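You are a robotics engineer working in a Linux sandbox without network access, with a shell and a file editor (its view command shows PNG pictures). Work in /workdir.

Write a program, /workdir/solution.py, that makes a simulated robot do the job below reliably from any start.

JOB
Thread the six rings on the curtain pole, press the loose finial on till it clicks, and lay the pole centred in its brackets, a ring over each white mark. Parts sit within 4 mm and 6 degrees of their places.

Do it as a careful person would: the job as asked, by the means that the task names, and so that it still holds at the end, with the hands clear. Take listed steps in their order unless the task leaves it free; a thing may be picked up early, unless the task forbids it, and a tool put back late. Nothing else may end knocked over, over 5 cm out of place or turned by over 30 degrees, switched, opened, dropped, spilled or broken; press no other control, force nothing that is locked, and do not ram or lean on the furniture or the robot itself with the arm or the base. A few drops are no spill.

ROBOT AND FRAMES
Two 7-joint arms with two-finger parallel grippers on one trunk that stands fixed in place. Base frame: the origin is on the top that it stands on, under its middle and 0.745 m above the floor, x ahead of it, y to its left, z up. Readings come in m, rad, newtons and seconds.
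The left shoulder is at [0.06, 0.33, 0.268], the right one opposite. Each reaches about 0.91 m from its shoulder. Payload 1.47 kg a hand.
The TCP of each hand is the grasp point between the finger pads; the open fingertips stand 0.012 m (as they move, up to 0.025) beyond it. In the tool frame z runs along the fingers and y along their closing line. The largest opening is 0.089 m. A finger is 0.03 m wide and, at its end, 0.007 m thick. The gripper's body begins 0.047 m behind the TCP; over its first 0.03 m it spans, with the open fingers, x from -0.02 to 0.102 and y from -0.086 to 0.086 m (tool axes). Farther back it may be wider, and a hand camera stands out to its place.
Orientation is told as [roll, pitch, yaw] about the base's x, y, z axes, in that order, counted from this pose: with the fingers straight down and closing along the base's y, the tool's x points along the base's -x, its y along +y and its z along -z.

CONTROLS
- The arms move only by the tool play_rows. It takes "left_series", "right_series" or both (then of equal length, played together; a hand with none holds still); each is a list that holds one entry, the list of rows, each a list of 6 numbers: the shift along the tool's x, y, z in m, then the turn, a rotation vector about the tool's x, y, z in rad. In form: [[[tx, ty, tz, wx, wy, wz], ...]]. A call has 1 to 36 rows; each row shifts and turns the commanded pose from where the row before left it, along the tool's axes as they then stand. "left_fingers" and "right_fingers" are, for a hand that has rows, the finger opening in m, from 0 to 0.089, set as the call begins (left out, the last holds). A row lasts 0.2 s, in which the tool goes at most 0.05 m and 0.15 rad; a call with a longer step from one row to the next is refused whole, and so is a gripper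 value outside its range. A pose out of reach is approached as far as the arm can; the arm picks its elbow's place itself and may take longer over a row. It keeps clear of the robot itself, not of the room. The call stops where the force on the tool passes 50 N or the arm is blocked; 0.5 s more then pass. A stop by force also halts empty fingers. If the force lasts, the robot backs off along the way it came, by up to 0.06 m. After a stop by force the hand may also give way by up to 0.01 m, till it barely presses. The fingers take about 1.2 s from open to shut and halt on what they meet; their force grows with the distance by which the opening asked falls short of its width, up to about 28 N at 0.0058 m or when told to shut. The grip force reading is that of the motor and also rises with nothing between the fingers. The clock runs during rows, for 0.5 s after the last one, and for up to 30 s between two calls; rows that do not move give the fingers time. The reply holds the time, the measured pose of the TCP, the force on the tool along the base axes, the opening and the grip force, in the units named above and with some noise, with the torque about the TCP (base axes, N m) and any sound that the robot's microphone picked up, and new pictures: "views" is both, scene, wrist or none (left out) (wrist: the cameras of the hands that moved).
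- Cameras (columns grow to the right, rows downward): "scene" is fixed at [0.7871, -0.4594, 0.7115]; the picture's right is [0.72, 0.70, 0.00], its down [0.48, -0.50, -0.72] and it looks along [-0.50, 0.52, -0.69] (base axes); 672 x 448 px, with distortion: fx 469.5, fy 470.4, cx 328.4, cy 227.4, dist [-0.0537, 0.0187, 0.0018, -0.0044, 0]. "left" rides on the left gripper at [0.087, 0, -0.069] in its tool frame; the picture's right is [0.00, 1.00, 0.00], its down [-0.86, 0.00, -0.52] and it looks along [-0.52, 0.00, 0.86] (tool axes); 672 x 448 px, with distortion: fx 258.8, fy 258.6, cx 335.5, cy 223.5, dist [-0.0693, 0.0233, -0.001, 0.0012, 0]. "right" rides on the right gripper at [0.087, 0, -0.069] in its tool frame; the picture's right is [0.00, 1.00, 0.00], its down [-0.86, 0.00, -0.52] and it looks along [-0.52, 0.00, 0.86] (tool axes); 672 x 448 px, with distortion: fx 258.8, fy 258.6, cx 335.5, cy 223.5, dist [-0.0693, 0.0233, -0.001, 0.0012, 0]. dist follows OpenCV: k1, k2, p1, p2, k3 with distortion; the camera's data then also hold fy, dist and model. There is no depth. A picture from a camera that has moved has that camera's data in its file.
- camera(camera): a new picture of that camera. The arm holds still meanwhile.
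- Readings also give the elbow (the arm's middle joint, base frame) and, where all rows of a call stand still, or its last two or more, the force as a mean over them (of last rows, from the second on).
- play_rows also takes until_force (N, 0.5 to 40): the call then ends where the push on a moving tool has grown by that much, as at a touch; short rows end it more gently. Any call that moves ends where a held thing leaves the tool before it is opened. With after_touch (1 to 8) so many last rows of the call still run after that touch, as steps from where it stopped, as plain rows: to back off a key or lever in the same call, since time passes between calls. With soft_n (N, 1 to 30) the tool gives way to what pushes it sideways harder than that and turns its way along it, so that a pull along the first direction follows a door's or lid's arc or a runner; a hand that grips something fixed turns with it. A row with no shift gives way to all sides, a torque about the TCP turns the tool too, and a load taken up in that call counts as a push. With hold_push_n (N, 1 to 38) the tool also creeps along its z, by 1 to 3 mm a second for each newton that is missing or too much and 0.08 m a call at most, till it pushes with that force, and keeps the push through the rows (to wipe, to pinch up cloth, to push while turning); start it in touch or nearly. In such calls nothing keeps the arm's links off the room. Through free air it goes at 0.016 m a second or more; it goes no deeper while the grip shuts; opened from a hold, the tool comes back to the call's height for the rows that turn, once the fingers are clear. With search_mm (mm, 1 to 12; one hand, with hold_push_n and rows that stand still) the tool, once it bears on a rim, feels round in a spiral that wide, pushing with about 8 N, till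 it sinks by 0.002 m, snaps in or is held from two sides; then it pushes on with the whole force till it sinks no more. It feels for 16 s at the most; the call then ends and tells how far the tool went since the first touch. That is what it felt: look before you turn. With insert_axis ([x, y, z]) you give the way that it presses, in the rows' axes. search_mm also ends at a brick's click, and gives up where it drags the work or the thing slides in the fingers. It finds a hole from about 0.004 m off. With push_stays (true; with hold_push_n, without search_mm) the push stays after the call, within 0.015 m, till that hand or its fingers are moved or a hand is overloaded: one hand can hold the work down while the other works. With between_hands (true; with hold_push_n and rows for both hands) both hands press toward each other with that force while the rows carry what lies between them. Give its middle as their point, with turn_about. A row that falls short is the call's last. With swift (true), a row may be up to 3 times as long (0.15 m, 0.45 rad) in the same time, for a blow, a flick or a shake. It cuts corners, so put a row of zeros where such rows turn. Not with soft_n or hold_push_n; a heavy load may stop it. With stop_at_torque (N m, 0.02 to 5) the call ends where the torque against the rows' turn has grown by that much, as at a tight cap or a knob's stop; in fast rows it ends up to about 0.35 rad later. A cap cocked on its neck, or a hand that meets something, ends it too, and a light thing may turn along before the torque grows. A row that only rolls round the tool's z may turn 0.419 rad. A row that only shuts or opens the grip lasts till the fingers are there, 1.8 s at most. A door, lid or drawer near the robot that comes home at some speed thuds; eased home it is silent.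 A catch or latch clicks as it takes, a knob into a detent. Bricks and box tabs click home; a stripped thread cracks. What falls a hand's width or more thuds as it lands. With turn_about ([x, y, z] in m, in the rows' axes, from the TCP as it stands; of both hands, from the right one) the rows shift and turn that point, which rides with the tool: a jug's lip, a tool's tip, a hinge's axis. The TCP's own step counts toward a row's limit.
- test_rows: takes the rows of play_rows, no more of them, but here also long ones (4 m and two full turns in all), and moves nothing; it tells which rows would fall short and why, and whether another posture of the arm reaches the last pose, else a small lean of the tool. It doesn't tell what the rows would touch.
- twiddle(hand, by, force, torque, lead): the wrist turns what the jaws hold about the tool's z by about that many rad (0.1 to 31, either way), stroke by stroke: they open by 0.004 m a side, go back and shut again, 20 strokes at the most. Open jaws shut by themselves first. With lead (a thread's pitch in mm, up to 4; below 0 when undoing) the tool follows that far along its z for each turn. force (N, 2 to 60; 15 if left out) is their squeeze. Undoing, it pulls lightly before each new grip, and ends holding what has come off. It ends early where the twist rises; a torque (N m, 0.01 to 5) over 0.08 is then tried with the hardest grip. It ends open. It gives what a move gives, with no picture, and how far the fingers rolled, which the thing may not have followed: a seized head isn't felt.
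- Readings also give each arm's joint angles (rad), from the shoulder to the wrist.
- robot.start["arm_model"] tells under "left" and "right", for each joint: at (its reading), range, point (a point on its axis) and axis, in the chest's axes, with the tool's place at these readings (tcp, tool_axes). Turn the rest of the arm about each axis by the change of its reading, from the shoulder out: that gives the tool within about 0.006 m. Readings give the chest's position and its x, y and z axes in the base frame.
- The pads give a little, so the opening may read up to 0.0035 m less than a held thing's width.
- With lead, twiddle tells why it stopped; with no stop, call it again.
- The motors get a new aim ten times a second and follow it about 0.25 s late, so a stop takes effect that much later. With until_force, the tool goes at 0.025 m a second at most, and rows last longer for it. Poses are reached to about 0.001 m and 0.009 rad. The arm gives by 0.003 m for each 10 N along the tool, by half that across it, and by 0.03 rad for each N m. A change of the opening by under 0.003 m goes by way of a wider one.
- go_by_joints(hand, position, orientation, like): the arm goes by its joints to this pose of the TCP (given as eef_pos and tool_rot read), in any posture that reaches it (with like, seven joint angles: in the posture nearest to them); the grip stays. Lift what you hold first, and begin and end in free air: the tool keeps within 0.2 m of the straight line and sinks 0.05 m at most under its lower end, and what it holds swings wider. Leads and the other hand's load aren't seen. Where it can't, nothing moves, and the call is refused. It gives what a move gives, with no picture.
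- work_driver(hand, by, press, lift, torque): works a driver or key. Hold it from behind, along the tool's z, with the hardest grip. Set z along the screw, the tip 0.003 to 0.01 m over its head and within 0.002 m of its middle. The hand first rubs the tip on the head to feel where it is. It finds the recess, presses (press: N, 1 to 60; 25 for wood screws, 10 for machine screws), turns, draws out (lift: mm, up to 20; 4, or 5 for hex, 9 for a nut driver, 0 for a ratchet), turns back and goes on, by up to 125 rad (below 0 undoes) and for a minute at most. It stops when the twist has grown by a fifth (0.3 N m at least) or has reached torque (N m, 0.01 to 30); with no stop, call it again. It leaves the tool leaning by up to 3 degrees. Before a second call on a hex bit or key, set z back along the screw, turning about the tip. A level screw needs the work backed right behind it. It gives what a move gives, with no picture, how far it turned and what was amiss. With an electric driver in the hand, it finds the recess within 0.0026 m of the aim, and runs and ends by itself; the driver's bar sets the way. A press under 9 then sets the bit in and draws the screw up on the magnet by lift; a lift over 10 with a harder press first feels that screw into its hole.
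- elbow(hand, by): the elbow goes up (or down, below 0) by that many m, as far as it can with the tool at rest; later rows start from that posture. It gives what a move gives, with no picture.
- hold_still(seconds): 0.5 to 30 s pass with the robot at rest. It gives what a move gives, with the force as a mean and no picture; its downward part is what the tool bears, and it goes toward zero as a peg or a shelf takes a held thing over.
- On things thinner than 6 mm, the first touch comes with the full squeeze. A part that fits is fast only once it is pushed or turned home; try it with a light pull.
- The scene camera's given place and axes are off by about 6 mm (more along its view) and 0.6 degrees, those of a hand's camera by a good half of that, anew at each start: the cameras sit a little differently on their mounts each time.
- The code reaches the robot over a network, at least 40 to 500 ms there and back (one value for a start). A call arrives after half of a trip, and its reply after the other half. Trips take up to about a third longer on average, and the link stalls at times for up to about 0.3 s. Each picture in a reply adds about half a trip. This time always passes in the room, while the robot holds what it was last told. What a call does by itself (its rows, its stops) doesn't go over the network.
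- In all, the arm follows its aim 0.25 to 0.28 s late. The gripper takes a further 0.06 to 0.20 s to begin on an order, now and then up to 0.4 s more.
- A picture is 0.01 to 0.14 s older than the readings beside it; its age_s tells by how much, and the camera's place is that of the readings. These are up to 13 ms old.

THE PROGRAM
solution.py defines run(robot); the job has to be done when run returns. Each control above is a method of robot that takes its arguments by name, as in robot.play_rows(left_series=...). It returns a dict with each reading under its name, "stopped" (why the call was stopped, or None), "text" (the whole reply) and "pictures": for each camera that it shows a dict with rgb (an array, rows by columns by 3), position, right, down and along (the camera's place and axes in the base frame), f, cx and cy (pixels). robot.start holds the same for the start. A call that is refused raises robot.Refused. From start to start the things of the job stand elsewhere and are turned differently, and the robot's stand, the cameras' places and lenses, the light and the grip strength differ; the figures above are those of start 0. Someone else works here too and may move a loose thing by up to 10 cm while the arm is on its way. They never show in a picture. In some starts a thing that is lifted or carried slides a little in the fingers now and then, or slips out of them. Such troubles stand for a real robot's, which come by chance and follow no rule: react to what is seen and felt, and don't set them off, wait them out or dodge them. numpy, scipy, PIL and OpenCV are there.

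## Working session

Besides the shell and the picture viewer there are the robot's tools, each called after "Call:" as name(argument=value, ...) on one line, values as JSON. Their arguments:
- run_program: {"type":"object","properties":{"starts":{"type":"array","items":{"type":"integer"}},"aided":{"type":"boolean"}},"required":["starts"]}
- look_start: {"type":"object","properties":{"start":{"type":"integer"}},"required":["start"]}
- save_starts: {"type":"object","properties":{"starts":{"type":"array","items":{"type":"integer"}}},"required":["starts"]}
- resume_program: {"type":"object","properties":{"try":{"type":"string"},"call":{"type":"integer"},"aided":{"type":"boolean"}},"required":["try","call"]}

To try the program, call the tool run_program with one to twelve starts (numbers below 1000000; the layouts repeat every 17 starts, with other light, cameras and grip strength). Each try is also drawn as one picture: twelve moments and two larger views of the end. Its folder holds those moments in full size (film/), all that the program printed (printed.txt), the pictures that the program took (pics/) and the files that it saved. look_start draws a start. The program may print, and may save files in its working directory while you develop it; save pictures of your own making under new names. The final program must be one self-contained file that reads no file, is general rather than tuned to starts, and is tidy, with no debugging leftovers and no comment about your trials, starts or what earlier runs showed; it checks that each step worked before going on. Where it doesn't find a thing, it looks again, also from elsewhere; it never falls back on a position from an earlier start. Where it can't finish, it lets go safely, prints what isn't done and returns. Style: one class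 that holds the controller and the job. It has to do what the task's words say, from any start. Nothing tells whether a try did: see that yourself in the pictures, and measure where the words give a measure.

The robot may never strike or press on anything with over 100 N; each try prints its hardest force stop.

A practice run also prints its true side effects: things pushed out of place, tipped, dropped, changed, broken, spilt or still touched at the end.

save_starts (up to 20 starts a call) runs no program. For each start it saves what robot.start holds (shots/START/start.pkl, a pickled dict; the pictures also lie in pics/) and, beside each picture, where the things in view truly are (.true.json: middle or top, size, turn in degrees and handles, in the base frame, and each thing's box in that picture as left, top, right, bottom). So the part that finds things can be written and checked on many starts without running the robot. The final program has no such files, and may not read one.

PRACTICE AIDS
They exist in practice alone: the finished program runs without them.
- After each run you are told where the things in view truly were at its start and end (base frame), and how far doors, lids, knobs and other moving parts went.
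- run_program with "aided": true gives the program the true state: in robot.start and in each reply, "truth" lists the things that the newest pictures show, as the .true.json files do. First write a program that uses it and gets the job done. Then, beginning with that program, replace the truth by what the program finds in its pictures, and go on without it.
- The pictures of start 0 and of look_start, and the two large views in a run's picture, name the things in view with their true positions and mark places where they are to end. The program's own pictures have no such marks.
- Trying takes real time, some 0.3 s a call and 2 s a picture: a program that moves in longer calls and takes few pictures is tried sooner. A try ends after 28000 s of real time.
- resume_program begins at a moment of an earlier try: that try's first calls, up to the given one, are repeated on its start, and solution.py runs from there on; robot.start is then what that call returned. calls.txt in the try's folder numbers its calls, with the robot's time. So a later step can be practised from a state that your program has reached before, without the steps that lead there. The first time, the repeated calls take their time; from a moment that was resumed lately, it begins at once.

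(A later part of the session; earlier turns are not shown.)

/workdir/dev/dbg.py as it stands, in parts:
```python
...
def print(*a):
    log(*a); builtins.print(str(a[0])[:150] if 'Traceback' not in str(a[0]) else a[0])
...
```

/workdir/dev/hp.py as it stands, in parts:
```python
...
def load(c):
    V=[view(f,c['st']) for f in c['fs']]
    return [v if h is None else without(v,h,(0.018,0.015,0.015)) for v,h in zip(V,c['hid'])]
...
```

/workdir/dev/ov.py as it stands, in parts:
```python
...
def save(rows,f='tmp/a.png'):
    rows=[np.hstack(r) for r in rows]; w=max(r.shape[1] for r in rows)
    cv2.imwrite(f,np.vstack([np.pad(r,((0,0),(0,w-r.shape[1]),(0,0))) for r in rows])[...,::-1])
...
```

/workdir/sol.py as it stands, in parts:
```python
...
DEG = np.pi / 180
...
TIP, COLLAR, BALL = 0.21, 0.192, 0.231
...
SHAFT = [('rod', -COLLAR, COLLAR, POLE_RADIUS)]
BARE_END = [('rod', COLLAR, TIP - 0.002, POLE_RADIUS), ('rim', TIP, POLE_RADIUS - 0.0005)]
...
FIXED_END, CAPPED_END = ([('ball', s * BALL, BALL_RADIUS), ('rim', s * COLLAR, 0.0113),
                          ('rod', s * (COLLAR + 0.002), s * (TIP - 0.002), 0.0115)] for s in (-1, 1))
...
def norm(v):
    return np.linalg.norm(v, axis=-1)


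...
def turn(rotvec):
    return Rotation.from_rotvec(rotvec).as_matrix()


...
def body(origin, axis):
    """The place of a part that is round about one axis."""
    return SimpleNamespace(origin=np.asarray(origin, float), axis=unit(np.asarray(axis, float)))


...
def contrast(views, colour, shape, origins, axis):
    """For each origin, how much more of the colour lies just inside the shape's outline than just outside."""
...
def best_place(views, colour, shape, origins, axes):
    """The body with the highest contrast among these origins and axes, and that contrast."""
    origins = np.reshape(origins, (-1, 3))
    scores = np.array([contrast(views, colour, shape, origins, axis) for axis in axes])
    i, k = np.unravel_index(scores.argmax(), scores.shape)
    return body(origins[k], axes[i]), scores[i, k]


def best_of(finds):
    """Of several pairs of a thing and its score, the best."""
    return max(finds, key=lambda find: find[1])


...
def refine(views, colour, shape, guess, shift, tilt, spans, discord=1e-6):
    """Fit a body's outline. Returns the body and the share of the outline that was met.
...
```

```bash
cd /workdir && sed -n 330,620p dev/p2.py
```

```text
    def find_finial(self):
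        """Find the finial wherever it lies, short of the left hand's place."""
        for view in self.search(RIGHT, self.at(0.06, -0.27, 0) if self.finial is None else self.finial.origin):
            guess = see_finial(self.loose_brass(view, 0.004))
            if guess is None or self.place_of(guess)[1] > 0.22:
                continue
            views = [self.loose_brass(self.look_from(RIGHT, guess * (1, 1, 0) + eye, facing(180)), 0.002)
                     for eye in ((0.13, 0.07, 0.2), (0.1, -0.07, 0.21))]
            finial = fit_finial(views, guess)
            if finial:
                self.finial = finial
                return
        raise RuntimeError('the loose finial was not found')

    def measure_held_pole(self, views):
        """Find how the pole now sits in the left hand, in which it may have slid or tipped."""
        pole = self.where_held(LEFT)
        grip = pole.origin - self.held[LEFT].origin @ self.held[LEFT].axis * pole.axis
        pole, support = fit_held_pole(views, pole, self.far_end(), body(grip, self.pose(LEFT)[1][:, 1]))
        if support < 0.15:
            raise RuntimeError('the pole was not seen in the hand')
        self.note_held(LEFT, pole)
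        self.pole = pole
        return pole

    # ------------------------------------------------------------ the pole

    def free_stretch(self, balance):
        """The place on the pole near its balance point where rings leave room for the fingers."""
        places = np.arange(-0.115, 0.116, 0.002)
        room = np.abs(places[:, None] - self.ring_places).min(1)
        return places[np.argmax(np.minimum(room, 0.036) - 0.05 * np.abs(places - balance))]

    def grasp_axes(self, hand, place, lean):
        """The place on the pole, tool axes across it with the camera toward its fixed finial, and the grip's depth."""
        spot = self.pole.origin + place * self.pole.axis
        axes = frame(self.pole.axis) @ facing(0, lean)
        if self.capped and abs(yaw_and_lean(hand, spot, axes)[2] - np.pi) > 150 * DEG:
            axes = frame(-self.pole.axis) @ facing(0, lean)
        room = (spot[2] - BOARD_TOP - 0.002) / np.cos(lean * DEG) - 0.015 * np.tan(lean * DEG)
        return spot, axes, max(0.0155 if lean else 0.008, FINGERTIP - room)

    def reach_round_pole(self, hand, place, lean):
        """Bring the open fingers round the pole, after a last look that it is still there."""
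        spot, axes, depth = self.grasp_axes(hand, place, lean)
        self.travel(hand, spot + 0.05 * Z, axes, (depth + 0.05) * Z, fingers=0.034)
        self.move(hand, spot, axes, (depth + 0.05) * Z, step=0.02)
        view = self.look(hand)
        pole, support = refine([view], 'brass', SHAFT + FIXED_END + self.far_end(), self.pole,
                               (0.001, 0.003, 0.0002), (0.01, 0.001), (8, 4, 2))
        if support < 0.25 or norm(pole.origin - self.pole.origin) > 0.005:
            raise RuntimeError('the pole is no longer where it was')
        if not self.laid:
            self.pole = pole
            spot, axes, depth = self.grasp_axes(hand, place, lean)
        self.move(hand, spot, axes, (depth + 0.035) * Z, step=0.01, exact=True)
        if not self.move(hand, spot, axes, depth * Z, step=0.004, touch=4) \
                and self.miss(hand, spot, axes, depth * Z) > 0.006:
            self.shift(hand, -0.05 * axes[:, 2], step=0.02)
            raise RuntimeError('the fingers met something beside the pole')
        return spot, axes, depth

    def shut_on_pole(self, hand):
        if not 0.012 < self.set_fingers(hand, 0.0) < 0.019:
            self.release(hand, 0.034)
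            raise RuntimeError('the fingers missed the pole')

    def take_pole(self):
        """Pick the pole up with the left hand; a bare one far back and leaning, so that all rings fit on in reach."""
        if self.ring_places is None:
            reach = norm((self.rack.origin - 0.41 * self.rack.axis - SHOULDERS[LEFT])[:2])
            self.reach_round_pole(LEFT, -0.07, np.interp(reach, (0.75, 0.81), (14, 28)))
        else:
            self.reach_round_pole(LEFT, self.free_stretch(0 if self.capped else -0.04), 0)
        self.shut_on_pole(LEFT)
        self.note_held(LEFT, self.pole)
        self.laid, self.bank, self.failed_shifts = False, 0.0, []
        self.shift(LEFT, (0.15 - self.pole.origin[2]) * Z, step=0.012)

    def carry(self, middle, axis, step=0.025, **options):
        """Take the held pole's middle to a place and its axis to a direction, with the hand banked to its left."""
        grip, axis = self.held[LEFT], unit(axis)
        axes = frame(axis) @ turn(-X * self.bank) @ frame(grip.axis, -Z).T
        place = -grip.origin @ grip.axis
        return self.move(LEFT, middle + place * axis, axes, grip.origin + place * grip.axis, step, **options)

    def lift_pole(self, height):
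        """Raise the held pole straight up, slowly at first, to at least that height."""
        for level, step in ((0.075, 0.005), (height, 0.015)):
            if self.pole.origin[2] < level - 0.01:
                self.carry(self.pole.origin * (1, 1, 0) + level * Z, self.pole.axis * (1, 1, 0), step)

    def over_holders(self):
        return abs(self.place_of(self.pole.origin)[1] - 0.33) < 0.03 and abs(self.pole.axis[0]) > 0.95

    def hold_pole_across(self, y=0.08, z=0.2):
        """Hold the pole across the batten, so far out that the upper arm keeps leaning forward."""
        self.lift_pole(0.075 if self.over_holders() else 0.2)
        if not self.capped:
            self.bank = 0.0
        x = 0.42 - self.batten[0] if self.bank else max(0.125, 0.52 - self.batten[0])
        self.carry(self.at(x, y, z), self.heading() @ X * np.sign(self.held[LEFT].axis[0]))
        self.raise_elbow(LEFT)

    def hold_pole_along(self, x):
        """Hold the pole along the batten, its tip to the left; the tip swings round by the robot's side."""
        if self.pole.axis[1] < -0.5 or self.over_holders():
            self.hold_pole_across()
        if self.pole.axis[1] < 0.95 or abs(self.place_of(self.pole.origin)[0] - x) > 0.03:
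            self.lift_pole(0.17)
            self.carry(self.at(x, 0, 0.21), self.heading() @ Y)

    def put_pole_down(self):
        """Lay the pole back on its rests."""
        self.hold_pole_along(REST)
        self.carry(self.at(REST, 0, 0.08), self.heading() @ Y, 0.015)
        self.carry(self.at(REST, 0, 0.035), self.heading() @ Y, 0.005, touch=3)
        self.release(LEFT, 0.034)

    def aim_pole(self, tip, lift, step, **options):
        """Hold the pole in line with the row of rings, its tip at that place in the row and so much above it."""
        rack = self.rack
        return self.carry(rack.origin + (tip - TIP) * rack.axis + (0.0025 + lift) * Z, rack.axis, step, **options)

    def line_up(self):
        """Line the pole up with the rings, till it is seen to stay so and they still stand in their row."""
        view = self.look(RIGHT)
        for _ in range(2):
            before = self.pole.axis
            self.measure_held_pole([view, self.look(LEFT)])
            tipped = norm(self.pole.axis - before) > 1.2 * DEG
            if tipped and self.pole.axis[2] > before[2] + 2 * DEG:
                raise RuntimeError('the tip of the pole came down on something')
            self.aim_pole(self.tip_in_row(), 0, 0.008, exact=True)
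            view = self.look(RIGHT)
            if not tipped:
                self.check_rack(view)
                return
        raise RuntimeError('the pole keeps tipping in the hand')

    def check_rack(self, view):
        """Make sure that each ring still stands where it was found."""
        rack = self.rack
        near = rack.origin + np.array([x * rack.axis + z * Z for x in (-0.003, 0, 0.003) for z in (0, 0.002)])
        if min(contrast([view], 'wood', RING, near + at * rack.axis, rack.axis).max() for at in RACK) < 0.18:
            raise RuntimeError('the rings were no longer where they had been')

    def tip_in_row(self):
        return (self.pole.origin - self.rack.origin) @ self.rack.axis + TIP

    def push_pole(self, tip):
        """Push the tip on to that place in the row. After a touch it is eased back and lined up again."""
        for _ in range(3):
            self.line_up()
            if self.aim_pole(tip, 0, 0.005, touch=3):
                return
            self.aim_pole(self.tip_in_row() - 0.005, 0, 0.005)
        raise RuntimeError('the pole met a ring')

    def thread_rings(self):
        """Push the pole's tip through the whole row of rings as they stand in their holders."""
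        start = RACK[0] - 0.025
        self.park(RIGHT)
        if self.held[LEFT]:
            if self.pole.origin[2] < 0.06:
                self.shift(LEFT, (start - self.tip_in_row()) * self.rack.axis, step=0.005)
            self.lift_pole(0.15)
            self.put_pole_down()
        self.find_rack()
        self.find_pole()
        self.take_pole()
        self.aim_pole(start, 0.11, 0.025)
        side = frame(-self.rack.axis)
        view = self.look_from(RIGHT, self.rack.origin + side @ vec(0.11, -0.28, 0.16), side @ facing(90, -32))
        self.check_rack(view)
        self.measure_held_pole([view, self.look(LEFT)])
        self.aim_pole(start, 0.035, 0.015)
        for tip in (RACK[0] - 0.015, RACK[2] + 0.015, RACK[5] + 0.034):
            self.push_pole(tip)
        self.line_up()
        places = TIP - self.tip_in_row() + RACK
        if places.max() > COLLAR - 0.008:
            raise RuntimeError('the pole is not through all rings')
        self.ring_places = places

    # ------------------------------------------------------------ the finial

    def clearance(self, points):
        """How near these points come to the table or to what stands on it."""
        return (np.abs(self.place_of(points)[:, None] - BLOCKS[:, :3]) - BLOCKS[:, 3:]).max(-1).min()

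    def rate_finial_grip(self, yaw, pitch, depth):
        """A grip on the finial and its cost. It is fit for pressing if it holds the ball with the mouth in sight."""
        axes = facing(yaw, pitch)
        across, askew, ahead = self.finial.axis @ axes
        lengthwise = abs(askew) > 0.7
        grip = SimpleNamespace(axes=axes, point=depth * Z, width=2 * BALL_RADIUS, spot=self.finial.origin,
                               fit=not lengthwise and -10 * DEG < np.arctan2(across, ahead) < 97 * DEG)
        if lengthwise:
            grip.width, grip.spot = BALL_RADIUS + MOUTH, grip.spot + (MOUTH - BALL_RADIUS) / 2 * self.finial.axis
        position = grip.spot - axes @ grip.point
        fingers = np.vstack([(FINGER + (grip.width / 2 + gap) * Y) * (1, side, 1)
                             for gap in (0, 0.007) for side in (1, -1)])
        off_middle = abs(yaw_and_lean(RIGHT, position, axes)[2] - np.pi) / DEG
        grip.cost = (2000 * max(0.002 - self.clearance(position + fingers @ axes.T), 0)
                     + 300 * max(0.012 - self.clearance(position + PALM @ axes.T), 0)
                     + 150 * norm(elbow_room(RIGHT, position - 0.06 * axes[:, 2], axes))
                     + max(off_middle - 160, 0) + off_middle / 600 + abs(pitch) / 60 + 100 * depth
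                     + 2 * abs(askew) + 4 * (not grip.fit))
        return grip

    def take_finial(self):
        """Pick the finial up. Where no fit grip has room, it is first moved to a free part of the board."""
        self.park(LEFT)
        self.find_finial()
        yaws = np.arange(0, 360, 15)
        if self.finial.axis[2] > -0.7:
            heading = np.degrees(np.arctan2(*self.finial.axis[1::-1]))
            yaws = heading + vec(0, 12, -12, 24, -24, 90, -90, 180, 168, 192, 156, 204)
        grip = self.finial_grip = min((self.rate_finial_grip(yaw, pitch, depth) for yaw in yaws
                                       for pitch in range(-45, 46, 5) for depth in (0.01, 0.013, 0.016)),
                                      key=lambda grip: grip.cost)
        above = (grip.spot - 0.07 * grip.axes[:, 2]) * (1, 1, 0) + 0.15 * Z
        self.travel(RIGHT, above + elbow_room(RIGHT, above, grip.axes), grip.axes, fingers=grip.width + 0.014)
        self.move(RIGHT, grip.spot, grip.axes, grip.point + 0.05 * Z, step=0.02, exact=True)
        if contrast([self.look(RIGHT)], 'brass', BEAD, self.finial.origin, Z)[0] < 0.4:
            raise RuntimeError('the finial is no longer where it was')
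        self.move(RIGHT, grip.spot, grip.axes, grip.point, step=0.004, touch=4)
        if abs(self.set_fingers(RIGHT, 0.0) - grip.width) > 0.004:
            self.release(RIGHT, grip.width + 0.014)
            raise RuntimeError('the fingers missed the finial')
        self.note_held(RIGHT, self.finial)
        self.held[RIGHT].origin[1] -= (grip.spot - self.pose(RIGHT)[0]) @ grip.axes[:, 1]
        self.shift(RIGHT, 0.04 * Z, step=0.012)
        if not grip.fit:
            self.put_finial_down()

    def put_finial_down(self):
        """Set the finial on the free end of the board, leaning as it did when it was picked up."""
        grip, place = self.finial_grip, self.at(0.1, -0.3, BOARD_TOP + BALL_RADIUS)
        was, now = (np.arctan2(*(spot - SHOULDERS[RIGHT])[1::-1]) for spot in (grip.spot, place))
        axes, ball = turn(Z * (now - was)) @ grip.axes, self.held[RIGHT].origin
        self.travel(RIGHT, place + 0.11 * Z, axes, ball, step=0.03)
        self.move(RIGHT, place + 0.035 * Z, axes, ball, step=0.015)
        self.move(RIGHT, place - 0.002 * Z, axes, ball, step=0.003, touch=3)
        self.release(RIGHT, grip.width + 0.014)

    def show_finial(self):
        """Show the finial to the left camera from two sides. Returns both cameras' views in the right tool's axes."""
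        own, others = [], []
        for yaw in (215, 160):
            axes = self.heading() @ turn(X * 30 * DEG) @ facing(yaw)
            self.travel(RIGHT, self.at(0.075, -0.1, 0.115), axes, self.held[RIGHT].origin, step=0.022)
            if not own:
                self.hold_pole_across()
                self.carry(self.at(0.1, 0.08, 0.2), self.pole.axis * (1, 1, 0))
            own.append(seen_from(self.look(RIGHT), *self.pose(RIGHT)))
            others.append(seen_from(self.look(LEFT), *self.pose(RIGHT)))
        return own, others

    def measure_held_finial(self, own, others):
        finial = fit_held_finial(own, others, self.held[RIGHT])
        if finial is None:
            raise RuntimeError('the finial was not seen in the hand')
        self.held[RIGHT].origin, self.held[RIGHT].axis = finial.origin, finial.axis

    def offer_finial(self, depth, aside=(0, 0), step=0.03, grip=None, **options):
        """Hold the finial in line with the pole, its mouth so far over the tip and so far to the side and up."""
        pole, grip = self.where_held(LEFT), grip or self.held[RIGHT]
        own = frame(pole.axis)
        axes = frame(-pole.axis, own[:, 2] + 0.6 * own[:, 1]) @ frame(grip.axis, CAMERA - grip.origin).T
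        goal = pole.origin + own @ vec(TIP - depth, *aside)
        return self.move(RIGHT, goal, axes, grip.origin + MOUTH * grip.axis, step, **options)

    def finial_depth(self):
        pole, finial = self.where_held(LEFT), self.where_held(RIGHT)
        return TIP - (finial.origin + MOUTH * finial.axis - pole.origin) @ pole.axis

    def face_pole_tip(self):
        """Hold the pole level, tip to the right, and measure it from both sides. Returns those views in tool axes.

        The hand banks, so that part of the finial's leverage will bear on the pads and not on their friction.
        """
        self.travel(RIGHT, self.at(0.07, -0.2, 0.16), facing(200), step=0.03)
        self.bank, ahead, along = 36 * DEG, body(0.01 * Z, Z), self.heading() @ -Y
        for _ in range(3):
            self.carry(self.at(0.07, 0.21, 0.15), along)
            self.offer_finial(-0.09, (0, 0.03), grip=ahead)
            views, own = [self.look(LEFT)], []
            for aside in ((0.045, -0.015), (-0.045, 0.03)):
```

```bash
cd /workdir && sed -n 620,862p dev/p2.py; cat dev/hp.py; cat dev/ed.py; cat dev/mk.py; cat dev/ex.py
```

```text
            for aside in ((0.045, -0.015), (-0.045, 0.03)):
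                self.offer_finial(-0.035, aside, grip=ahead)
                view = self.look(RIGHT)
                own.append(seen_from(view, *self.pose(RIGHT)))
                hidden = self.finial.origin + vec(0, 0.02, 0.033)[:, None] * self.finial.axis
                views.append(without(view, hidden, (0.018, 0.015, 0.015)))
            if norm(self.measure_held_pole(views).axis - along) < 2.5 * DEG:
                return own
        raise RuntimeError('the pole keeps tipping in the hand')

    def enter_finial(self):
        """Slip the finial over the tip. Where it meets the rim, it is offered again a little to one side."""
        self.offer_finial(-0.04)
        for k in range(9):
            aside = 0.0013 * np.sqrt(k) * vec(np.sin(2.4 * k), np.cos(2.4 * k))
            self.offer_finial(-0.005, aside, 0.01, exact=True)
            self.offer_finial(SOCKET + 0.002, aside, 0.001, touch=2)
            if self.clicked or self.finial_depth() > 0.005:
                return True
            self.shift(RIGHT, (self.finial_depth() + 0.008) * self.pole.axis, step=0.003)
        return False

    def push_finial_home(self):
        """Push on in short steps, in which a cocked finial straightens. True if it clicks and then bears a pull."""
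        push = 0.0
        for _ in range(10):
            if not self.clicked and push < 16:
                self.shift(RIGHT, -0.003 * self.pole.axis, step=0.001)
                push = self.readings['right_ft_force'] @ self.pole.axis
        self.shift(RIGHT, GIVE * push * self.pole.axis, step=0.002)
        return self.clicked and not self.shift(RIGHT, 0.012 * self.pole.axis, step=0.001, touch=3)

    def press_finial(self):
        """Measure finial and pole as they sit in the hands, and press the finial on."""
        own, others = self.show_finial()
        self.measure_held_finial(own, others)
        self.measure_held_finial(self.face_pole_tip(), others)
        self.clicked = False
        if not (self.enter_finial() and self.push_finial_home()):
            self.shift(RIGHT, 0.06 * self.pole.axis, step=0.005)
            raise RuntimeError('the finial did not click')
        self.capped = True
        self.release(RIGHT, 0.06)
        self.park(RIGHT)

    # ------------------------------------------------------------ the brackets

    def lay_pole(self):
        """Lower the pole into the brackets so that no ring comes down on one."""
        self.park(RIGHT)
        self.hold_pole_along(0)
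        self.carry(self.at(0, 0, 0.17), self.heading() @ Y, 0.015)
        views = [self.look_over(RIGHT, (0.24, -0.25, 0.29), 180, -22),
                 self.look_over(RIGHT, (0.24, -0.06, 0.29), 155, -25), self.look(LEFT)]
        self.check_batten(views[:2])
        rings = fit_rings(views[:2], self.measure_held_pole(views))
        places = [ring.place for ring in rings if ring.score > 0.25]
        if len(places) > 3:
            self.ring_places = np.pad(places, (0, len(MARKS) - len(places)), 'edge')
        shift, along = choose_shift(self.ring_places, self.failed_shifts), self.heading() @ Y
        self.carry(self.at(0, shift, SEAT + 0.06), along, 0.012)
        self.measure_held_pole([self.look(RIGHT), self.look(LEFT)])
        if self.carry(self.at(0, shift, SEAT + 0.024), along, 0.005, touch=3, exact=True):
            self.carry(self.at(0, shift, SEAT), along, 0.002, touch=6)
        if self.pole.origin[2] > SEAT + 0.006:
            self.failed_shifts.append(shift)
            self.carry(self.at(0, shift, SEAT + 0.06), along, 0.01)
            raise RuntimeError('the pole came down on something')
        self.laid = True
        self.release(LEFT, 0.034)
        self.park(LEFT)

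    def inspect(self):
        """Measure batten, pole and rings in the brackets from the front."""
        views = [self.look_over(RIGHT, (0.13, y, 0.19), 180, -28) for y in (-0.105, 0.0, 0.105)]
        views += [self.look_over(RIGHT, (0.13, y, 0.11), 180, -50) for y in (0.075, 0.0, -0.075)]
        views.append(self.look_over(RIGHT, (0.03, 0.0, 0.3)))
        self.check_batten(views)
        pole = fit_pole(views, body(self.at(0, 0, SEAT), self.heading() @ Y), CAPPED_END)
        seats = np.array([self.at(0, y, SEAT) for y in (-FORK, FORK)])
        if pole is None or norm(np.cross(seats - pole.origin, pole.axis)).max() > 0.004:
            self.laid = False
            raise RuntimeError('the pole is not seated in its brackets')
        self.pole = pole
        rings = self.find_rings(views)
        fit_eyelets([self.loose_brass(view, 0.001) for view in views], rings)
        self.pole = body(self.at(0, self.place_of(pole.origin)[1], SEAT), self.heading() @ Y)
        for ring in rings:
            ring.y = self.place_of(ring.origin)[1]
            ring.skew = np.arccos(min(ring.axis @ pole.axis, 1))
            ring.yaw = np.arctan(-(ring.axis @ self.heading() @ X) / (ring.axis @ self.heading() @ Y))
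        return rings

    def settle_pole(self, slide, roll):
        """Slide the pole along in its brackets and roll it, stroke by stroke; the rings roll along on it."""
        spot, upright, depth = self.reach_round_pole(RIGHT, self.free_stretch(0), 0)
        axis = self.pole.axis
        strokes = int(abs(roll) / (75 * DEG)) + 1
        start, end = stroke(upright, axis, roll / strokes)
        for _ in range(strokes):
            self.move(RIGHT, spot, start, depth * Z, 0.02, exact=True)
            self.shut_on_pole(RIGHT)
            self.move(RIGHT, spot + 0.0015 * Z, start, depth * Z)
            spot = spot + slide / strokes * axis
            self.move(RIGHT, spot + 0.0015 * Z, end, depth * Z, 0.015)
            self.move(RIGHT, spot, end, depth * Z, 0.001)
            self.set_fingers(RIGHT, 0.03)
        self.move(RIGHT, spot, upright, depth * Z, 0.02)
        self.shift(RIGHT, 0.06 * Z, step=0.02)

    def move_ring(self, y0, start, y1, end, point, width):
        """Pinch a ring at this point of the tool, lift it off the pole a little and set it down elsewhere."""
        centre, goal = self.at(0, y0, SEAT - SAG), self.at(0, y1, SEAT - SAG)
        self.travel(RIGHT, centre, start, point + 0.055 * Z, fingers=width + 0.011, exact=True)
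        if self.move(RIGHT, centre, start, point, 0.005, touch=3, exact=True) \
                and abs(self.set_fingers(RIGHT, 0.0) - width) < 0.0035:
            self.move(RIGHT, centre + 0.004 * Z, start, point, 0.004)
            self.move(RIGHT, goal + 0.004 * Z, end, point, 0.012, exact=True)
            self.move(RIGHT, goal + 0.0003 * Z, end, point, 0.002)
        self.release(RIGHT, width + 0.009)

    def set_ring(self, ring, y, roll):
        """Take a ring to y and roll it, pinched at its front, which squares it."""
        start, end = stroke(self.heading() @ facing(180), self.heading() @ Y, roll)
        front = ring.y + RING_RADIUS * np.sin(ring.yaw)
        beside_fork = min(abs(abs(place) - FORK) for place in (front, y)) < 0.022
        self.move_ring(front, start, y, end, vec(-0.0312 if beside_fork else -0.0297, 0, 0.0165), 2 * TUBE)

    def part_ring(self, ring, y, gap):
        """Take a ring to y from a neighbour that close, held across its width by the very edge of the fingers."""
        square = self.heading() @ facing(270)
        self.move_ring(ring.y, turn(Z * ring.yaw) @ square, y, square, vec(0.015 * np.sign(gap) - gap / 2, 0, 0.0175),
                       2 * (RING_RADIUS + TUBE))

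    def set_rings(self, rings, aims, rolls, chosen):
        """Set the chosen rings in an order in which none has to pass another."""
        down = [k for k in chosen if aims[k] <= rings[k].y]
        for k in down + [k for k in chosen if k not in down][::-1]:
            gap = min((other.y - rings[k].y for other in rings if other is not rings[k]), key=abs)
            if abs(gap) < 0.02:
                self.part_ring(rings[k], aims[k], gap)
            else:
                self.set_ring(rings[k], aims[k], rolls[k])
            rings[k].y = aims[k]

    def arrange(self):
        """Look at the pole in its brackets and do the next thing that it lacks. True once it lacks nothing."""
        rings = self.inspect()
        shift = self.place_of(self.pole.origin)[1]
        places, astray = self.ring_places, strays(self.ring_places)
        aims = ring_aims(places, shift)
        if strays(aims).sum() < astray.sum() and np.diff(np.where(astray, aims, places)).min() > 0.02:
            self.set_rings(rings, aims + shift, np.zeros(6), np.flatnonzero(astray))
            return False
        if astray.any() and np.abs(aims - places).max() > 0.005:
            self.set_rings(rings, aims + shift, np.zeros(6), np.flatnonzero(np.abs(aims - places) > 0.003))
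            return False
        if abs(shift) > 0.008 or astray.any():
            self.park(RIGHT)
            self.take_pole()
            return False
        rolls = np.array([ring.roll for ring in rings])
        common = min(rolls, key=lambda roll: np.abs(np.sin((rolls - roll) / 2)).sum()) if self.rollings < 3 else 0
        if abs(common) > 12 * DEG or abs(shift) > 0.002:
            self.rollings += abs(common) > 12 * DEG
            self.settle_pole(-shift, -common * (RING_RADIUS - TUBE) / POLE_RADIUS)
            return False
        slack = 1 if self.ring_passes < 3 else 1.5
        rolls *= self.ring_passes < 6
        errors = np.abs([(ring.y - y, ring.yaw, ring.skew, roll) for ring, y, roll in zip(rings, MARKS, rolls)])
        amiss = np.flatnonzero((errors > slack * vec(0.0018, 3 * DEG, 4.5 * DEG, 3.2 * DEG)).any(1))
        self.ring_passes += 1
        self.set_rings(rings, MARKS, np.clip(-rolls, -35 * DEG, 35 * DEG), amiss)
        return not len(amiss)

    # ------------------------------------------------------------ the whole job

    def next_step(self):
        """Do the first step that is still open. True once the job is done."""
        if not self.mounts:
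            self.survey()
        elif self.ring_places is None:
            self.thread_rings()
        elif self.laid:
            return self.arrange()
        elif not self.held[LEFT]:
            self.park(RIGHT)
            self.find_rings(self.find_pole())
            self.take_pole()
        elif self.capped:
            self.lay_pole()
        elif self.held[RIGHT]:
            self.press_finial()
        else:
            self.take_finial()
        return False

    def attempt(self, step, *arguments):
        """Do a step and return its result; a setback is reported and counted instead."""
        try:
            return step(*arguments)
        except RuntimeError as setback:
            print(f'Setback: {setback}.')
            self.setbacks[str(setback).split(' (')[0]] += 1
            return None

    def clear_hand(self, hand):
        if not self.held[hand] and self.readings[hand + '_width'] < 0.02:
            self.set_fingers(hand, 0.03)
        self.park(hand)

    def hopeless(self):
        """Whether things have gone wrong too often. What slips is picked up again oftener than a stop is risked."""
        limits = {setback: 9 if 'lost' in setback else 2 if 'stopped' in setback else 4 for setback in self.setbacks}
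        return self.setbacks.total() > 20 or any(count > limits[kind] for kind, count in self.setbacks.items())

    def give_up(self):
        """Put down what the hands hold and tell what is not done."""
        for hand, put_down in ((RIGHT, self.put_finial_down), (LEFT, self.put_pole_down)):
            if self.held[hand]:
                self.attempt(put_down)
            if self.batten is not None:
                self.attempt(self.clear_hand, hand)
        parts = {'threading the rings': self.ring_places is not None, 'pressing the finial on': self.capped,
                 'laying the pole in its brackets': self.laid, 'centring the pole and its rings': False}
        print('Not done: ' + ', '.join(part for part, done in parts.items() if not done) + '.')

    def run(self):
        for _ in range(70):
            done = self.attempt(self.next_step)
            if done is not False and self.batten is not None:
                for hand in (RIGHT, LEFT):
                    self.attempt(self.clear_hand, hand)
            if done:
                print('Done: the pole lies centred in its brackets, with a ring over each mark.')
                return
            if self.hopeless():
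                break
        self.give_up()


def run(robot):
    CurtainPoleJob(robot).run()
# dataset of held-pole fits: (files, state, hidden points, reference pole, capped, pivot)
import sys; sys.path.insert(0,'dev')
from ov import *
from multiprocessing import Pool
def pose(A,n,j):
    v=A[n][j]; return v[:3],Rotation.from_euler('xyz',v[3:6]).as_matrix()@DOWN
def load(c):
    V=[view(f,c['st']) for f in c['fs']]
    return [v if h is None else without(v,h,(0.018,0.015,0.015)) for v,h in zip(V,c['hid'])]
def one(run):
    A={int(l.split()[0]):np.array(l.split()[2:],float).reshape(2,-1) for l in open(f'runs/{run}/arms.txt')}
    cams=[int(l.split()[0]) for l in open(f'runs/{run}/calls.txt') if l.strip().endswith('camera')]
    F=dict(zip(cams,pics(run,0,9999))); SN=sorted(int(f.split('_')[-1][:-4]) for f in glob.glob(f'runs/{run}/state_*.pkl')); out=[]
    for n,l in loglines(run,' held pole'):
        s0=state(run,n-1); s1=state(run,[k for k in SN if k>=n][0]); held=s1['held'][LEFT] or s0['held'][LEFT]
        cs=[c for c in cams if c<=n]; hid=[None]*3
        if s0['ring_places'] is None: kind='thread'; ns=[[c for c in cs if 'right' in F[c]][-1],n]
        elif not s0['capped']:
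            kind='face'; ns=cs[-3:]; f=s0['held'][RIGHT]
            for i in (1,2): t,R=pose(A,ns[i],1); hid[i]=t+R@f.origin+vec(0,.02,.033)[:,None]*(R@f.axis)
        else: kind='lay'; ns=cs[-2:] if cs[-3]<n-5 or 'left' in F[cs[-3]] else cs[-3:]
        t,R=pose(A,n,0); g=body(t+R@held.origin,R@held.axis); pivot=body(g.origin-held.origin@held.axis*g.axis,R[:,1])
        c=dict(run=run,n=n,kind=kind,fs=[F[k] for k in ns],st=dict(balances=s0['balances'],mounts=s0['mounts']),hid=hid,pivot=pivot,end=CAPPED_END if s0['capped'] else BARE_END)
        c['ref'],c['sup']=refine(load(c),'brass',SHAFT+FIXED_END+c['end'],fit_held_pole(load(c),g,c['end'],pivot)[0],.003,.02,(3,2,2)); c['capped']=s0['capped']
        c['moved']=(c['ref'].origin-g.origin)@g.axis; out.append(c)
    return out
if __name__=='__main__':
    with Pool(2) as p: D=sum(p.map(one,[r[5:] for r in sorted(glob.glob('runs/050_*')+glob.glob('runs/048_start11[2-57]')+glob.glob('runs/048_start12[28]'))]),[])
    pickle.dump(D,open('tmp/hp.pkl','wb'))
    for k in ('thread','face','lay'): print(k,sum(c['kind']==k for c in D),np.sort([c['moved']*1e3 for c in D if c['kind']==k])[[0,1,2,-3,-2,-1]],np.percentile([c['sup'] for c in D if c['kind']==k],[0,10,50])*100)
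def sub(f,*pairs):
    s=open(f).read()
    for a,b in zip(pairs[::2],pairs[1::2]):
        assert s.count(a)==1,(s.count(a),a)
        s=s.replace(a,b)
    open(f,'w').write(s)
def between(f,a,b,new):
    s=open(f).read(); i=s.index(a); j=s.index(b,i+1); open(f,'w').write(s[:i]+new+s[j:])
P1,P2,DB='dev/p1.py','dev/p2.py','dev/dbg.py'
import sys
s=open('dev/p1.py').read()+open('dev/p2.py').read()
open('sol.py','w').write(s)
if len(sys.argv)>1 and sys.argv[1]=='final': open('solution.py','w').write(s)
else:
    d=open('dev/dbg.py').read()
    if len(sys.argv)>1: d=d.replace('RESUME = None','RESUME = %r'%open(sys.argv[1],'rb').read())
    if len(sys.argv)>2: d=d.replace('DROP = {}','DROP = '+sys.argv[2])
    open('solution.py','w').write(s+d)
# usage: ex.py state.pkl experiment.py  -> solution.py whose run() calls experiment(job)
import sys
s=open('dev/p1.py').read()+open('dev/p2.py').read()
open('sol.py','w').write(s)
d=open('dev/dbg.py').read().replace('RESUME = None','RESUME = %r'%open(sys.argv[1],'rb').read()).replace('try: job.run()','try: experiment(job)')
open('solution.py','w').write(s+d+'''
def dump(job, name='mid'):
    pickle.dump({k: v for k, v in vars(job).items() if k not in ('robot', 'readings')}, open(name + '.pkl', 'wb')); builtins.print('dumped at', job.ncall)
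def truth(job, cam=RIGHT):
    job.look(cam); p, f = job.tr['curtain pole'][0], job.tr['loose finial'][0]
    builtins.print('   T pole', p['centre'], p['tilt'], p['yaw'], 'finial', f['centre'], f['tilt'], f['yaw'], '| est', job.perr(job.where_held(LEFT)), '|', job.ferr(job.where_held(RIGHT)) if job.held[RIGHT] else '')
    return p, f
'''+open(sys.argv[2]).read())
```

```bash
cd /workdir && cat dev/ov.py; cat dev/t58.py dev/t59.py dev/t60.py; cat dev/dbg.py
```

```text
import sys,pickle,json,glob,os; sys.path.insert(0,'.')
import sol; from sol import *
np.set_printoptions(precision=1,suppress=True,linewidth=200)
def state(run,n=None):
    fs=sorted(glob.glob(f'runs/{run}/state_*.pkl'),key=lambda f:int(f.split('_')[-1][:-4]))
    if n is not None: fs=[f for f in fs if int(f.split('_')[-1][:-4])<=n]
    return pickle.load(open(fs[-1],'rb'))
def pics(run,a,b):
    fs=sorted([f for f in glob.glob(f'runs/{run}/pics/*.png') if not os.path.basename(f).startswith('000')],key=lambda f:int(os.path.basename(f).split('_')[0]))
    cs=[int(l.split()[0]) for l in open(f'runs/{run}/calls.txt') if l.strip().endswith('camera')]
    cs=cs[len(cs)-len(fs):]
    return [f for f,c in zip(fs,cs) if a<=c<=b]
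def view(f,st):
    p=json.load(open(f[:-4]+'.json')); p['rgb']=cv2.imread(f)[...,::-1]; cam=f[:-4].split('_')[-1]
    return remounted(make_view(cam,p,st['balances'].get(cam)),st['mounts'].get(cam,np.zeros(6)))
def views(run,a,b):
    st=state(run,b); return [view(f,st) for f in pics(run,a,b)]
def crop(v,centre,half,s=4,pts=None,m=None):
    c=project(v,np.asarray(centre)[None])[0]; x0,y0=(c-half).astype(int); hx,hy=np.broadcast_to(half,2)
    src=v.rgb if m is None else np.repeat(v.maps[m][...,None]*255,3,2)
    M=np.float32([[s,0,(0.5-x0)*s-0.5],[0,s,(0.5-y0)*s-0.5]])
    im=cv2.warpAffine(src,M,(2*hx*s,2*hy*s),flags=cv2.INTER_CUBIC).clip(0,255).astype(np.uint8)
    if pts is not None:
        for q in project(v,pts): cv2.circle(im,tuple(int(t) for t in (q-[x0,y0]+.5)*s),1,(0,255,0),-1)
    return im
def save(rows,f='tmp/a.png'):
    rows=[np.hstack(r) for r in rows]; w=max(r.shape[1] for r in rows)
    cv2.imwrite(f,np.vstack([np.pad(r,((0,0),(0,w-r.shape[1]),(0,0))) for r in rows])[...,::-1])
def job_at(run,n):
    from arms import load
    k,c,a=load('runs/'+run); i=list(k).index(n)
    job=CurtainPoleJob(SimpleNamespace(start={})); vars(job).update(state(run,n-1))
    for j,h in enumerate((LEFT,RIGHT)):
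        job.readings.update({h+'_eef_pos':a[i,j,:3],h+'_tool_rot':a[i,j,3:6],h+'_width':.016})
    return job
def loglines(run,key):
    return [(int(l[1:].split()[0]),l) for l in open(f'runs/{run}/log.txt') if l.startswith('[') and key in l]
import sys; sys.path.insert(0,'dev')
from ov import *
run='051_start209'; st=pickle.load(open('tmp/st209.pkl','rb')); job=CurtainPoleJob(SimpleNamespace(start={})); vars(job).update(st)
g=lambda n:view(pics(run,n,n)[0],st)
job.batten=fit_batten([g(640),g(643)],job.batten,(6,3,2))[0]
def tcp(n):
    p=json.load(open(pics(run,n,n)[0][:-4]+'.json')); r,d,a=(np.array(p[k]) for k in ('right','down','along'))
    x=-.8572*d-.515*a; z=-.515*d+.8572*a; R=np.column_stack([x,r,z]); return np.array(p['position'])-R@CAMERA,R
rows=[]
for ns,z in (((640,643,644),.165),((646,647),.135),((669,672,673),.168),((675,676),.135)):
    V=[g(n) for n in ns]; best=[]
    for y in np.arange(-.05,.06,.01):
        p,s=fit_held_pole(V,body(job.at(0.005,y,z),job.heading()@Y),CAPPED_END,body(job.at(0,y-.07,z),X)); best.append((p,s))
    p,s=best_of(best); t,R=tcp(ns[-1])
    print(ns,'pole',job.place_of(p.origin)*1e3,(p.axis@job.heading())*57.3,round(s,2),'in hand',(p.origin-t)@R*1e3,p.axis@R*57.3,'grip place %.1f'%((t-p.origin)@p.axis*1e3),'rings',np.array([r.place for r in fit_rings(V[:-1],p)])*1e3)
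    v=V[-2]; rows.append([crop(v,job.at(0,.0,.13),np.array([330,80]),2,silhouette(v.eye,p.origin,p.axis,SHAFT+FIXED_END+CAPPED_END)[0])])
save(rows)
import sys; sys.path.insert(0,'dev')
from ov import *
run='051_start209'; st=pickle.load(open('tmp/st209.pkl','rb'))
g=lambda n:view(pics(run,n,n)[0],st)
def tcp(n):
    p=json.load(open(pics(run,n,n)[0][:-4]+'.json')); r,d,a=(np.array(p[k]) for k in ('right','down','along'))
    x=-.8572*d-.515*a; z=-.515*d+.8572*a; R=np.column_stack([x,r,z]); return np.array(p['position'])-R@CAMERA,R
rows=[]
for ns in ((279,281,283),(286,288,290),(339,341,343),(346,348,350),(437,439,441),(605,607,609),(612,614,616)):
    V=[g(n) for n in ns]; t,R=tcp(ns[0]); out=[]
    for i in (1,2):
        tr,Rr=tcp(ns[i]); V[i]=without(V[i],tr+vec(.01,.03,.043)[:,None]*Rr[:,2],(0.018,0.015,0.015))
    for along in (-.055,-.065,-.075,-.085):
        ax=R@unit(vec(-57,.3,-8)); o=t+R@vec(0,0,.012)-along*ax
        p,s=fit_held_pole(V,body(o,ax),BARE_END,body(t+R@vec(0,0,.012),R[:,1])); out.append((p,s))
    p,s=best_of(out)
    print(ns,'tcp',t*1e3,[('%.1f'%((t-q.origin)@q.axis*1e3),round(float(s),2)) for q,s in out],p.axis*57.3,'mid',p.origin*1e3)
    if ns[0] in (279,437,612): rows.append([crop(v,p.origin+.19*p.axis,np.array([80,55]),4,silhouette(v.eye,p.origin,p.axis,SHAFT+BARE_END)[0]) for v in V[1:]])
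save(rows)
import sys; sys.path.insert(0,'dev')
from ov import *
run='051_start209'; st=pickle.load(open('tmp/st209.pkl','rb')); job=CurtainPoleJob(SimpleNamespace(start={})); vars(job).update(st)
job.pole=body(job.at(.125,.33,.09),-X)
g=lambda n:view(pics(run,n,n)[0],st)
for a,b,c in ((126,128,130),(145,147,149),(164,166,168),(184,186,188),(209,211,213),(222,224,226),(237,239,241)):
    guess=see_finial(job.loose_brass(g(a),.004)); V=[job.loose_brass(g(n),.002) for n in (b,c)]
    f=job.finial=fit_finial(V,guess)
    yaws = np.arange(0, 360, 15)
    if f.axis[2] > -0.7:
        yaws = np.degrees(np.arctan2(*f.axis[1::-1])) + vec(0, 12, -12, 24, -24, 90, -90, 180, 168, 192, 156, 204)
    grip,y,p=min(((job.rate_finial_grip(yaw, pitch, depth),yaw,pitch) for yaw in yaws for pitch in range(-45, 46, 5) for depth in (0.01, 0.013, 0.016)),key=lambda g:g[0].cost)
    print(a,job.place_of(f.origin)*1e3,f.axis*10,'grip',round(y),p,grip.point*1e3,grip.fit,round(grip.cost,2),'camera',job.place_of(grip.spot+grip.axes@(CAMERA-grip.point))*1e3)


# ======== dev wrapper
import pickle, traceback
np.set_printoptions(precision=1, suppress=True, linewidth=220)
import builtins
def log(*a):
    with open('log.txt', 'a') as f: builtins.print(*a, file=f)
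def print(*a):
    log(*a); builtins.print(str(a[0])[:150] if 'Traceback' not in str(a[0]) else a[0])
class Dbg(CurtainPoleJob):
    dbg = None; rack = None; tr = {}; ncall = 0; depth = 0
    def call(self, control, **a):
        self.ncall += 1
        if self.ncall in DROP:
            h = DROP[self.ncall]; self.say('TEST DROP', h)
            for w in (0.045, 0.0): self.robot.play_rows(**{h + '_series': [[[0.0] * 6]], h + '_fingers': w})
        try: r = CurtainPoleJob.call(self, control, **a)
        finally:
            q = self.readings
            with open('arms.txt', 'a') as f: f.write(' '.join([str(self.ncall), control] + ['%.4f' % v for h in (LEFT, RIGHT) for k in ('_eef_pos', '_tool_rot', '_elbow', '_joint angles', '_ft_force', '_moment') for v in q[h + k]]) + '\n')
        for l in r['text'].split('\n'):
            if 'heard' in l or (control != 'elbow' and ('short' in l or 'reach' in l or 'clear of' in l)): log('   >> [%d]' % self.ncall, l[:130])
        if 'pictures' in r and r['pictures'] and r.get('truth') is not None:
            new = {}
            for t in r['truth']: new.setdefault(t['name'], []).append(t)
            for k in ('curtain batten', 'blue work board'):
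                if k in new and k in self.tr and (new[k][0]['centre'], new[k][0]['yaw']) != (self.tr[k][0]['centre'], self.tr[k][0]['yaw']): self.say('MOVED', k, self.tr[k][0]['centre'], new[k][0]['centre'], new[k][0]['yaw'])
            self.tr = {**self.tr, **new}
        return r
    def look(self, camera):
        v = CurtainPoleJob.look(self, camera); v.n = self.ncall
        return v
    def move(self, hand, goal, axes=None, point=0 * Z, *a, **k):
        ok = CurtainPoleJob.move(self, hand, goal, axes, point, *a, **k)
        p, R = self.pose(hand); e = p + R @ point - goal
        if not ok: self.say('   touch', hand, e * 1e3, self.readings[hand + '_ft_force'], self.readings[hand + '_moment'])
        elif norm(e) > 0.004: self.say('   off', hand, e * 1e3, self.readings[hand + '_joint angles'])
        return ok
    def say(self, *a): log('[%d %.0fs]' % (self.ncall, self.readings['clock']), *a)
    def perr(self, p):
        t = self.tr.get('curtain pole')
        if not t: return ''
        t = t[0]; c = p.origin - 0.019 * p.axis
        return 'err %s tilt %.1f/%s yaw %.1f/%s' % ((c - t['centre']) * 1e3, np.degrees(np.arccos(p.axis[2])), t['tilt'], np.degrees(np.arctan2(p.axis[1], p.axis[0])), t['yaw'])
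    def ferr(self, f):
        t = self.tr.get('loose finial')
        if not t: return ''
        t = t[0]; return 'err %s tilt %.1f/%s' % ((f.origin + 0.011 * f.axis - t['centre']) * 1e3, np.degrees(np.arccos(-f.axis[2])), t['tilt'])
    def survey(self):
        CurtainPoleJob.survey(self); self.say('survey', self.batten * 1e3, {k: v * 1e3 for k, v in self.mounts.items()}, {k: np.array(v) * 100 for k, v in self.balances.items()})
    def check_batten(self, views):
        b, _, sup = fit_batten(views, self.batten, (6, 3, 2)); self.say('  batten', (b - self.batten) * (1e3, 1e3, 57.3), '%.2f' % sup); CurtainPoleJob.check_batten(self, views)
    def find_rack(self):
        CurtainPoleJob.find_rack(self); r = self.rack; self.say('rack', (r.origin - self.at(0, 0, 0)) * 1e3, r.axis * 1e3)
    def find_pole(self):
        v = CurtainPoleJob.find_pole(self); self.say('pole', (self.pole.origin - self.at(0, 0, 0)) * 1e3, self.perr(self.pole)); return v
    def find_finial(self):
        CurtainPoleJob.find_finial(self); f = self.finial; self.say('finial', (f.origin - self.at(0, 0, 0)) * 1e3, self.ferr(f))
    def reach_round_pole(self, *a):
        r = CurtainPoleJob.reach_round_pole(self, *a); self.say('round', a); return r
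    def measure_held_pole(self, views):
        o = self.where_held(LEFT); p = CurtainPoleJob.measure_held_pole(self, views)
        self.say(' held pole', 'tip moved', (p.origin + TIP * p.axis - o.origin - TIP * o.axis) * 1e3, self.perr(p)); return p
    def measure_held_finial(self, *a):
        o = body(self.held[RIGHT].origin, self.held[RIGHT].axis); CurtainPoleJob.measure_held_finial(self, *a); p = self.held[RIGHT]
        self.say(' held finial', 'at', p.origin * 1e3, p.axis * 57.3, 'moved', (p.origin - o.origin) * 1e3, (p.axis - o.axis) * 57.3, self.ferr(self.where_held(RIGHT)))
    def finial_depth(self):
        d = CurtainPoleJob.finial_depth(self); self.say('  depth %.1f' % (d * 1e3), self.clicked, self.readings['right_ft_force']); return d
    def push_finial_home(self):
        n = self.ncall; r = CurtainPoleJob.push_finial_home(self); self.say('  home', r, self.ncall - n, self.readings['right_ft_force']); return r
    def take_finial(self):
        try: CurtainPoleJob.take_finial(self)
        finally:
            g = self.finial_grip
            if g: self.say('finial grip', np.degrees(Rotation.from_matrix(g.axes @ DOWN).as_euler('xyz')), g.point * 1e3, g.width, g.fit, '%.2f' % g.cost)
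    def thread_rings(self):
        CurtainPoleJob.thread_rings(self); self.say('threaded', self.ring_places * 1e3)
    def lay_pole(self):
        old = self.ring_places
        try: CurtainPoleJob.lay_pole(self)
        finally: self.say('lay', (self.pole.origin - self.at(0, 0, 0)) * 1e3, 'rings', old * 1e3, self.ring_places * 1e3)
    def inspect(self):
        r = CurtainPoleJob.inspect(self)
        self.say('inspect', self.batten * 1e3, 'shift %.1f' % (self.place_of(self.pole.origin)[1] * 1e3), self.perr(self.pole))
        if r:
            log('    y', np.array([x.y for x in r]) * 1e3, 'skew', np.degrees([x.skew for x in r]), 'roll', np.degrees([x.roll for x in r]), 'sc', [int(x.score * 100) for x in r])
            t = sorted(self.tr.get('curtain ring', []), key=lambda t: t['centre'][1])
            if t: log('    T', np.array([x['centre'][1] - self.batten[1] for x in t]) * 1e3, 'yaw', [x['yaw'] for x in t], 'tilt', [x['tilt'] for x in t])
        return r
    def set_fingers(self, hand, opening):
        w = CurtainPoleJob.set_fingers(self, hand, opening)
        if opening == 0: self.say('    shut', hand, '%.1f' % (w * 1e3))
        return w
    def next_step(self):
        st = {k: v for k, v in vars(self).items() if k not in ('robot', 'readings')}
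        pickle.dump(st, open('state_%03d.pkl' % self.ncall, 'wb'))
        return CurtainPoleJob.next_step(self)

RESUME = None
DROP = {}
def run(robot):
    job = Dbg(robot)
    if RESUME: vars(job).update(pickle.loads(RESUME))
    try: job.run()
    except Exception: print(traceback.format_exc(limit=-4))
```

```bash
cd /workdir && cat > dev/t61.py <<'EOF'
import sys; sys.path.insert(0,'dev')
from hp import *
def new(views, guess, far_end, pivot, pen=5, spans=(4,3,2,2)):
    def refined(start, doubt):
        line, _ = refine(views, 'brass', SHAFT, start, (1e-5, 0.005, 0.005), 0.05, (10, 6, 3))
        slides = np.arange(-0.03, 0.0301, 0.001)
        origins = line.origin + slides[:, None] * line.axis
        scores = contrast(views, 'brass', FIXED_END + far_end, origins, line.axis) - pen * np.abs(slides)
        pole, support = refine(views, 'brass', shape, body(origins[scores.argmax()], line.axis), 0.004, 0.04, spans)
        return pole, support - doubt
    shape = SHAFT + FIXED_END + far_end
    tips = (turn(pivot.axis * angle * DEG) for angle in np.arange(-24, 24.1, 1.5))
    tipped, _ = best_of(best_place(views, 'brass', shape, pivot.origin + tip @ (guess.origin - pivot.origin),
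                                   [tip @ guess.axis]) for tip in tips)
    return best_of([refined(guess, 0), refined(tipped, 0.01)])
FS={'old':fit_held_pole,'new5':new,'new3':lambda *a:new(*a,pen=3)}
def one(i):
    c=D[i]; V=load(c); end=CAPPED_END if c['capped'] else BARE_END; ref=c['ref']; pv=c['pivot']; rng=np.random.default_rng(i); out=[]
    for mode,(tip,yaw,slide) in enumerate(((0,0,0),(5,1,3),(12,3,6),(3,1,20))):
        T=turn(pv.axis*rng.choice([-1,1])*rng.uniform(.5,1)*tip*DEG+Z*rng.uniform(-1,1)*yaw*DEG); s=rng.choice([-1,1])*rng.uniform(.5,1)*slide*1e-3
        g=body(pv.origin+T@(ref.origin-pv.origin+s*ref.axis),T@ref.axis); row=[]
        for f in FS.values():
            p,sup=f(V,g,end,pv); e=p.origin+TIP*p.axis-ref.origin-TIP*ref.axis; row.append((e@ref.axis*1e3,norm(np.cross(e,ref.axis))*1e3,sup))
        out.append(row)
    return out
D=pickle.load(open('tmp/hp.pkl','rb'))
if __name__=='__main__':
    with Pool(2) as p: R=np.array(p.map(one,range(len(D))))
    np.save('tmp/r61.npy',R)
    for kind in ('thread','face','lay'):
        m=np.array([c['kind']==kind for c in D])
        for mode in range(4):
            print(kind,mode,*['| %s along>2:%d side>1:%d max %.1f %.1f'%(k,(abs(R[m,mode,j,0])>2).sum(),(R[m,mode,j,1]>1).sum(),abs(R[m,mode,j,0]).max(),R[m,mode,j,1].max()) for j,k in enumerate(FS)])
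EOF
time OMP_NUM_THREADS=1 python3 dev/t61.py
```

```text
thread 0 | old along>2:0 side>1:0 max 0.3 0.2 | new5 along>2:5 side>1:0 max 32.2 0.3 | new3 along>2:9 side>1:0 max 32.2 0.3
thread 1 | old along>2:0 side>1:0 max 0.6 0.3 | new5 along>2:3 side>1:0 max 29.1 0.2 | new3 along>2:10 side>1:0 max 34.0 0.3
thread 2 | old along>2:1 side>1:0 max 8.5 0.4 | new5 along>2:4 side>1:0 max 34.4 0.3 | new3 along>2:11 side>1:0 max 37.6 0.3
thread 3 | old along>2:48 side>1:2 max 21.9 1.5 | new5 along>2:20 side>1:0 max 41.1 0.3 | new3 along>2:16 side>1:0 max 50.0 0.3
face 0 | old along>2:0 side>1:0 max 0.3 0.1 | new5 along>2:0 side>1:0 max 1.0 0.7 | new3 along>2:0 side>1:0 max 1.0 0.7
face 1 | old along>2:1 side>1:1 max 19.0 2.2 | new5 along>2:0 side>1:0 max 1.1 1.0 | new3 along>2:0 side>1:0 max 1.1 1.0
face 2 | old along>2:1 side>1:0 max 2.9 0.4 | new5 along>2:0 side>1:0 max 1.1 0.8 | new3 along>2:0 side>1:0 max 1.2 0.9
face 3 | old along>2:8 side>1:5 max 33.8 2.7 | new5 along>2:5 side>1:3 max 31.5 5.6 | new3 along>2:2 side>1:2 max 29.0 5.7
lay 0 | old along>2:0 side>1:0 max 0.2 0.6 | new5 along>2:0 side>1:0 max 0.2 0.3 | new3 along>2:0 side>1:0 max 0.2 0.3
lay 1 | old along>2:0 side>1:0 max 0.8 0.5 | new5 along>2:0 side>1:0 max 0.2 0.4 | new3 along>2:0 side>1:0 max 0.2 0.4
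lay 2 | old along>2:3 side>1:4 max 7.3 3.7 | new5 along>2:0 side>1:0 max 0.2 0.4 | new3 along>2:0 side>1:0 max 0.2 0.4
lay 3 | old along>2:51 side>1:7 max 22.1 3.7 | new5 along>2:2 side>1:0 max 18.4 0.3 | new3 along>2:0 side>1:0 max 0.2 0.3
real	4m28.408s
user	8m32.916s
sys	0m0.550s
```

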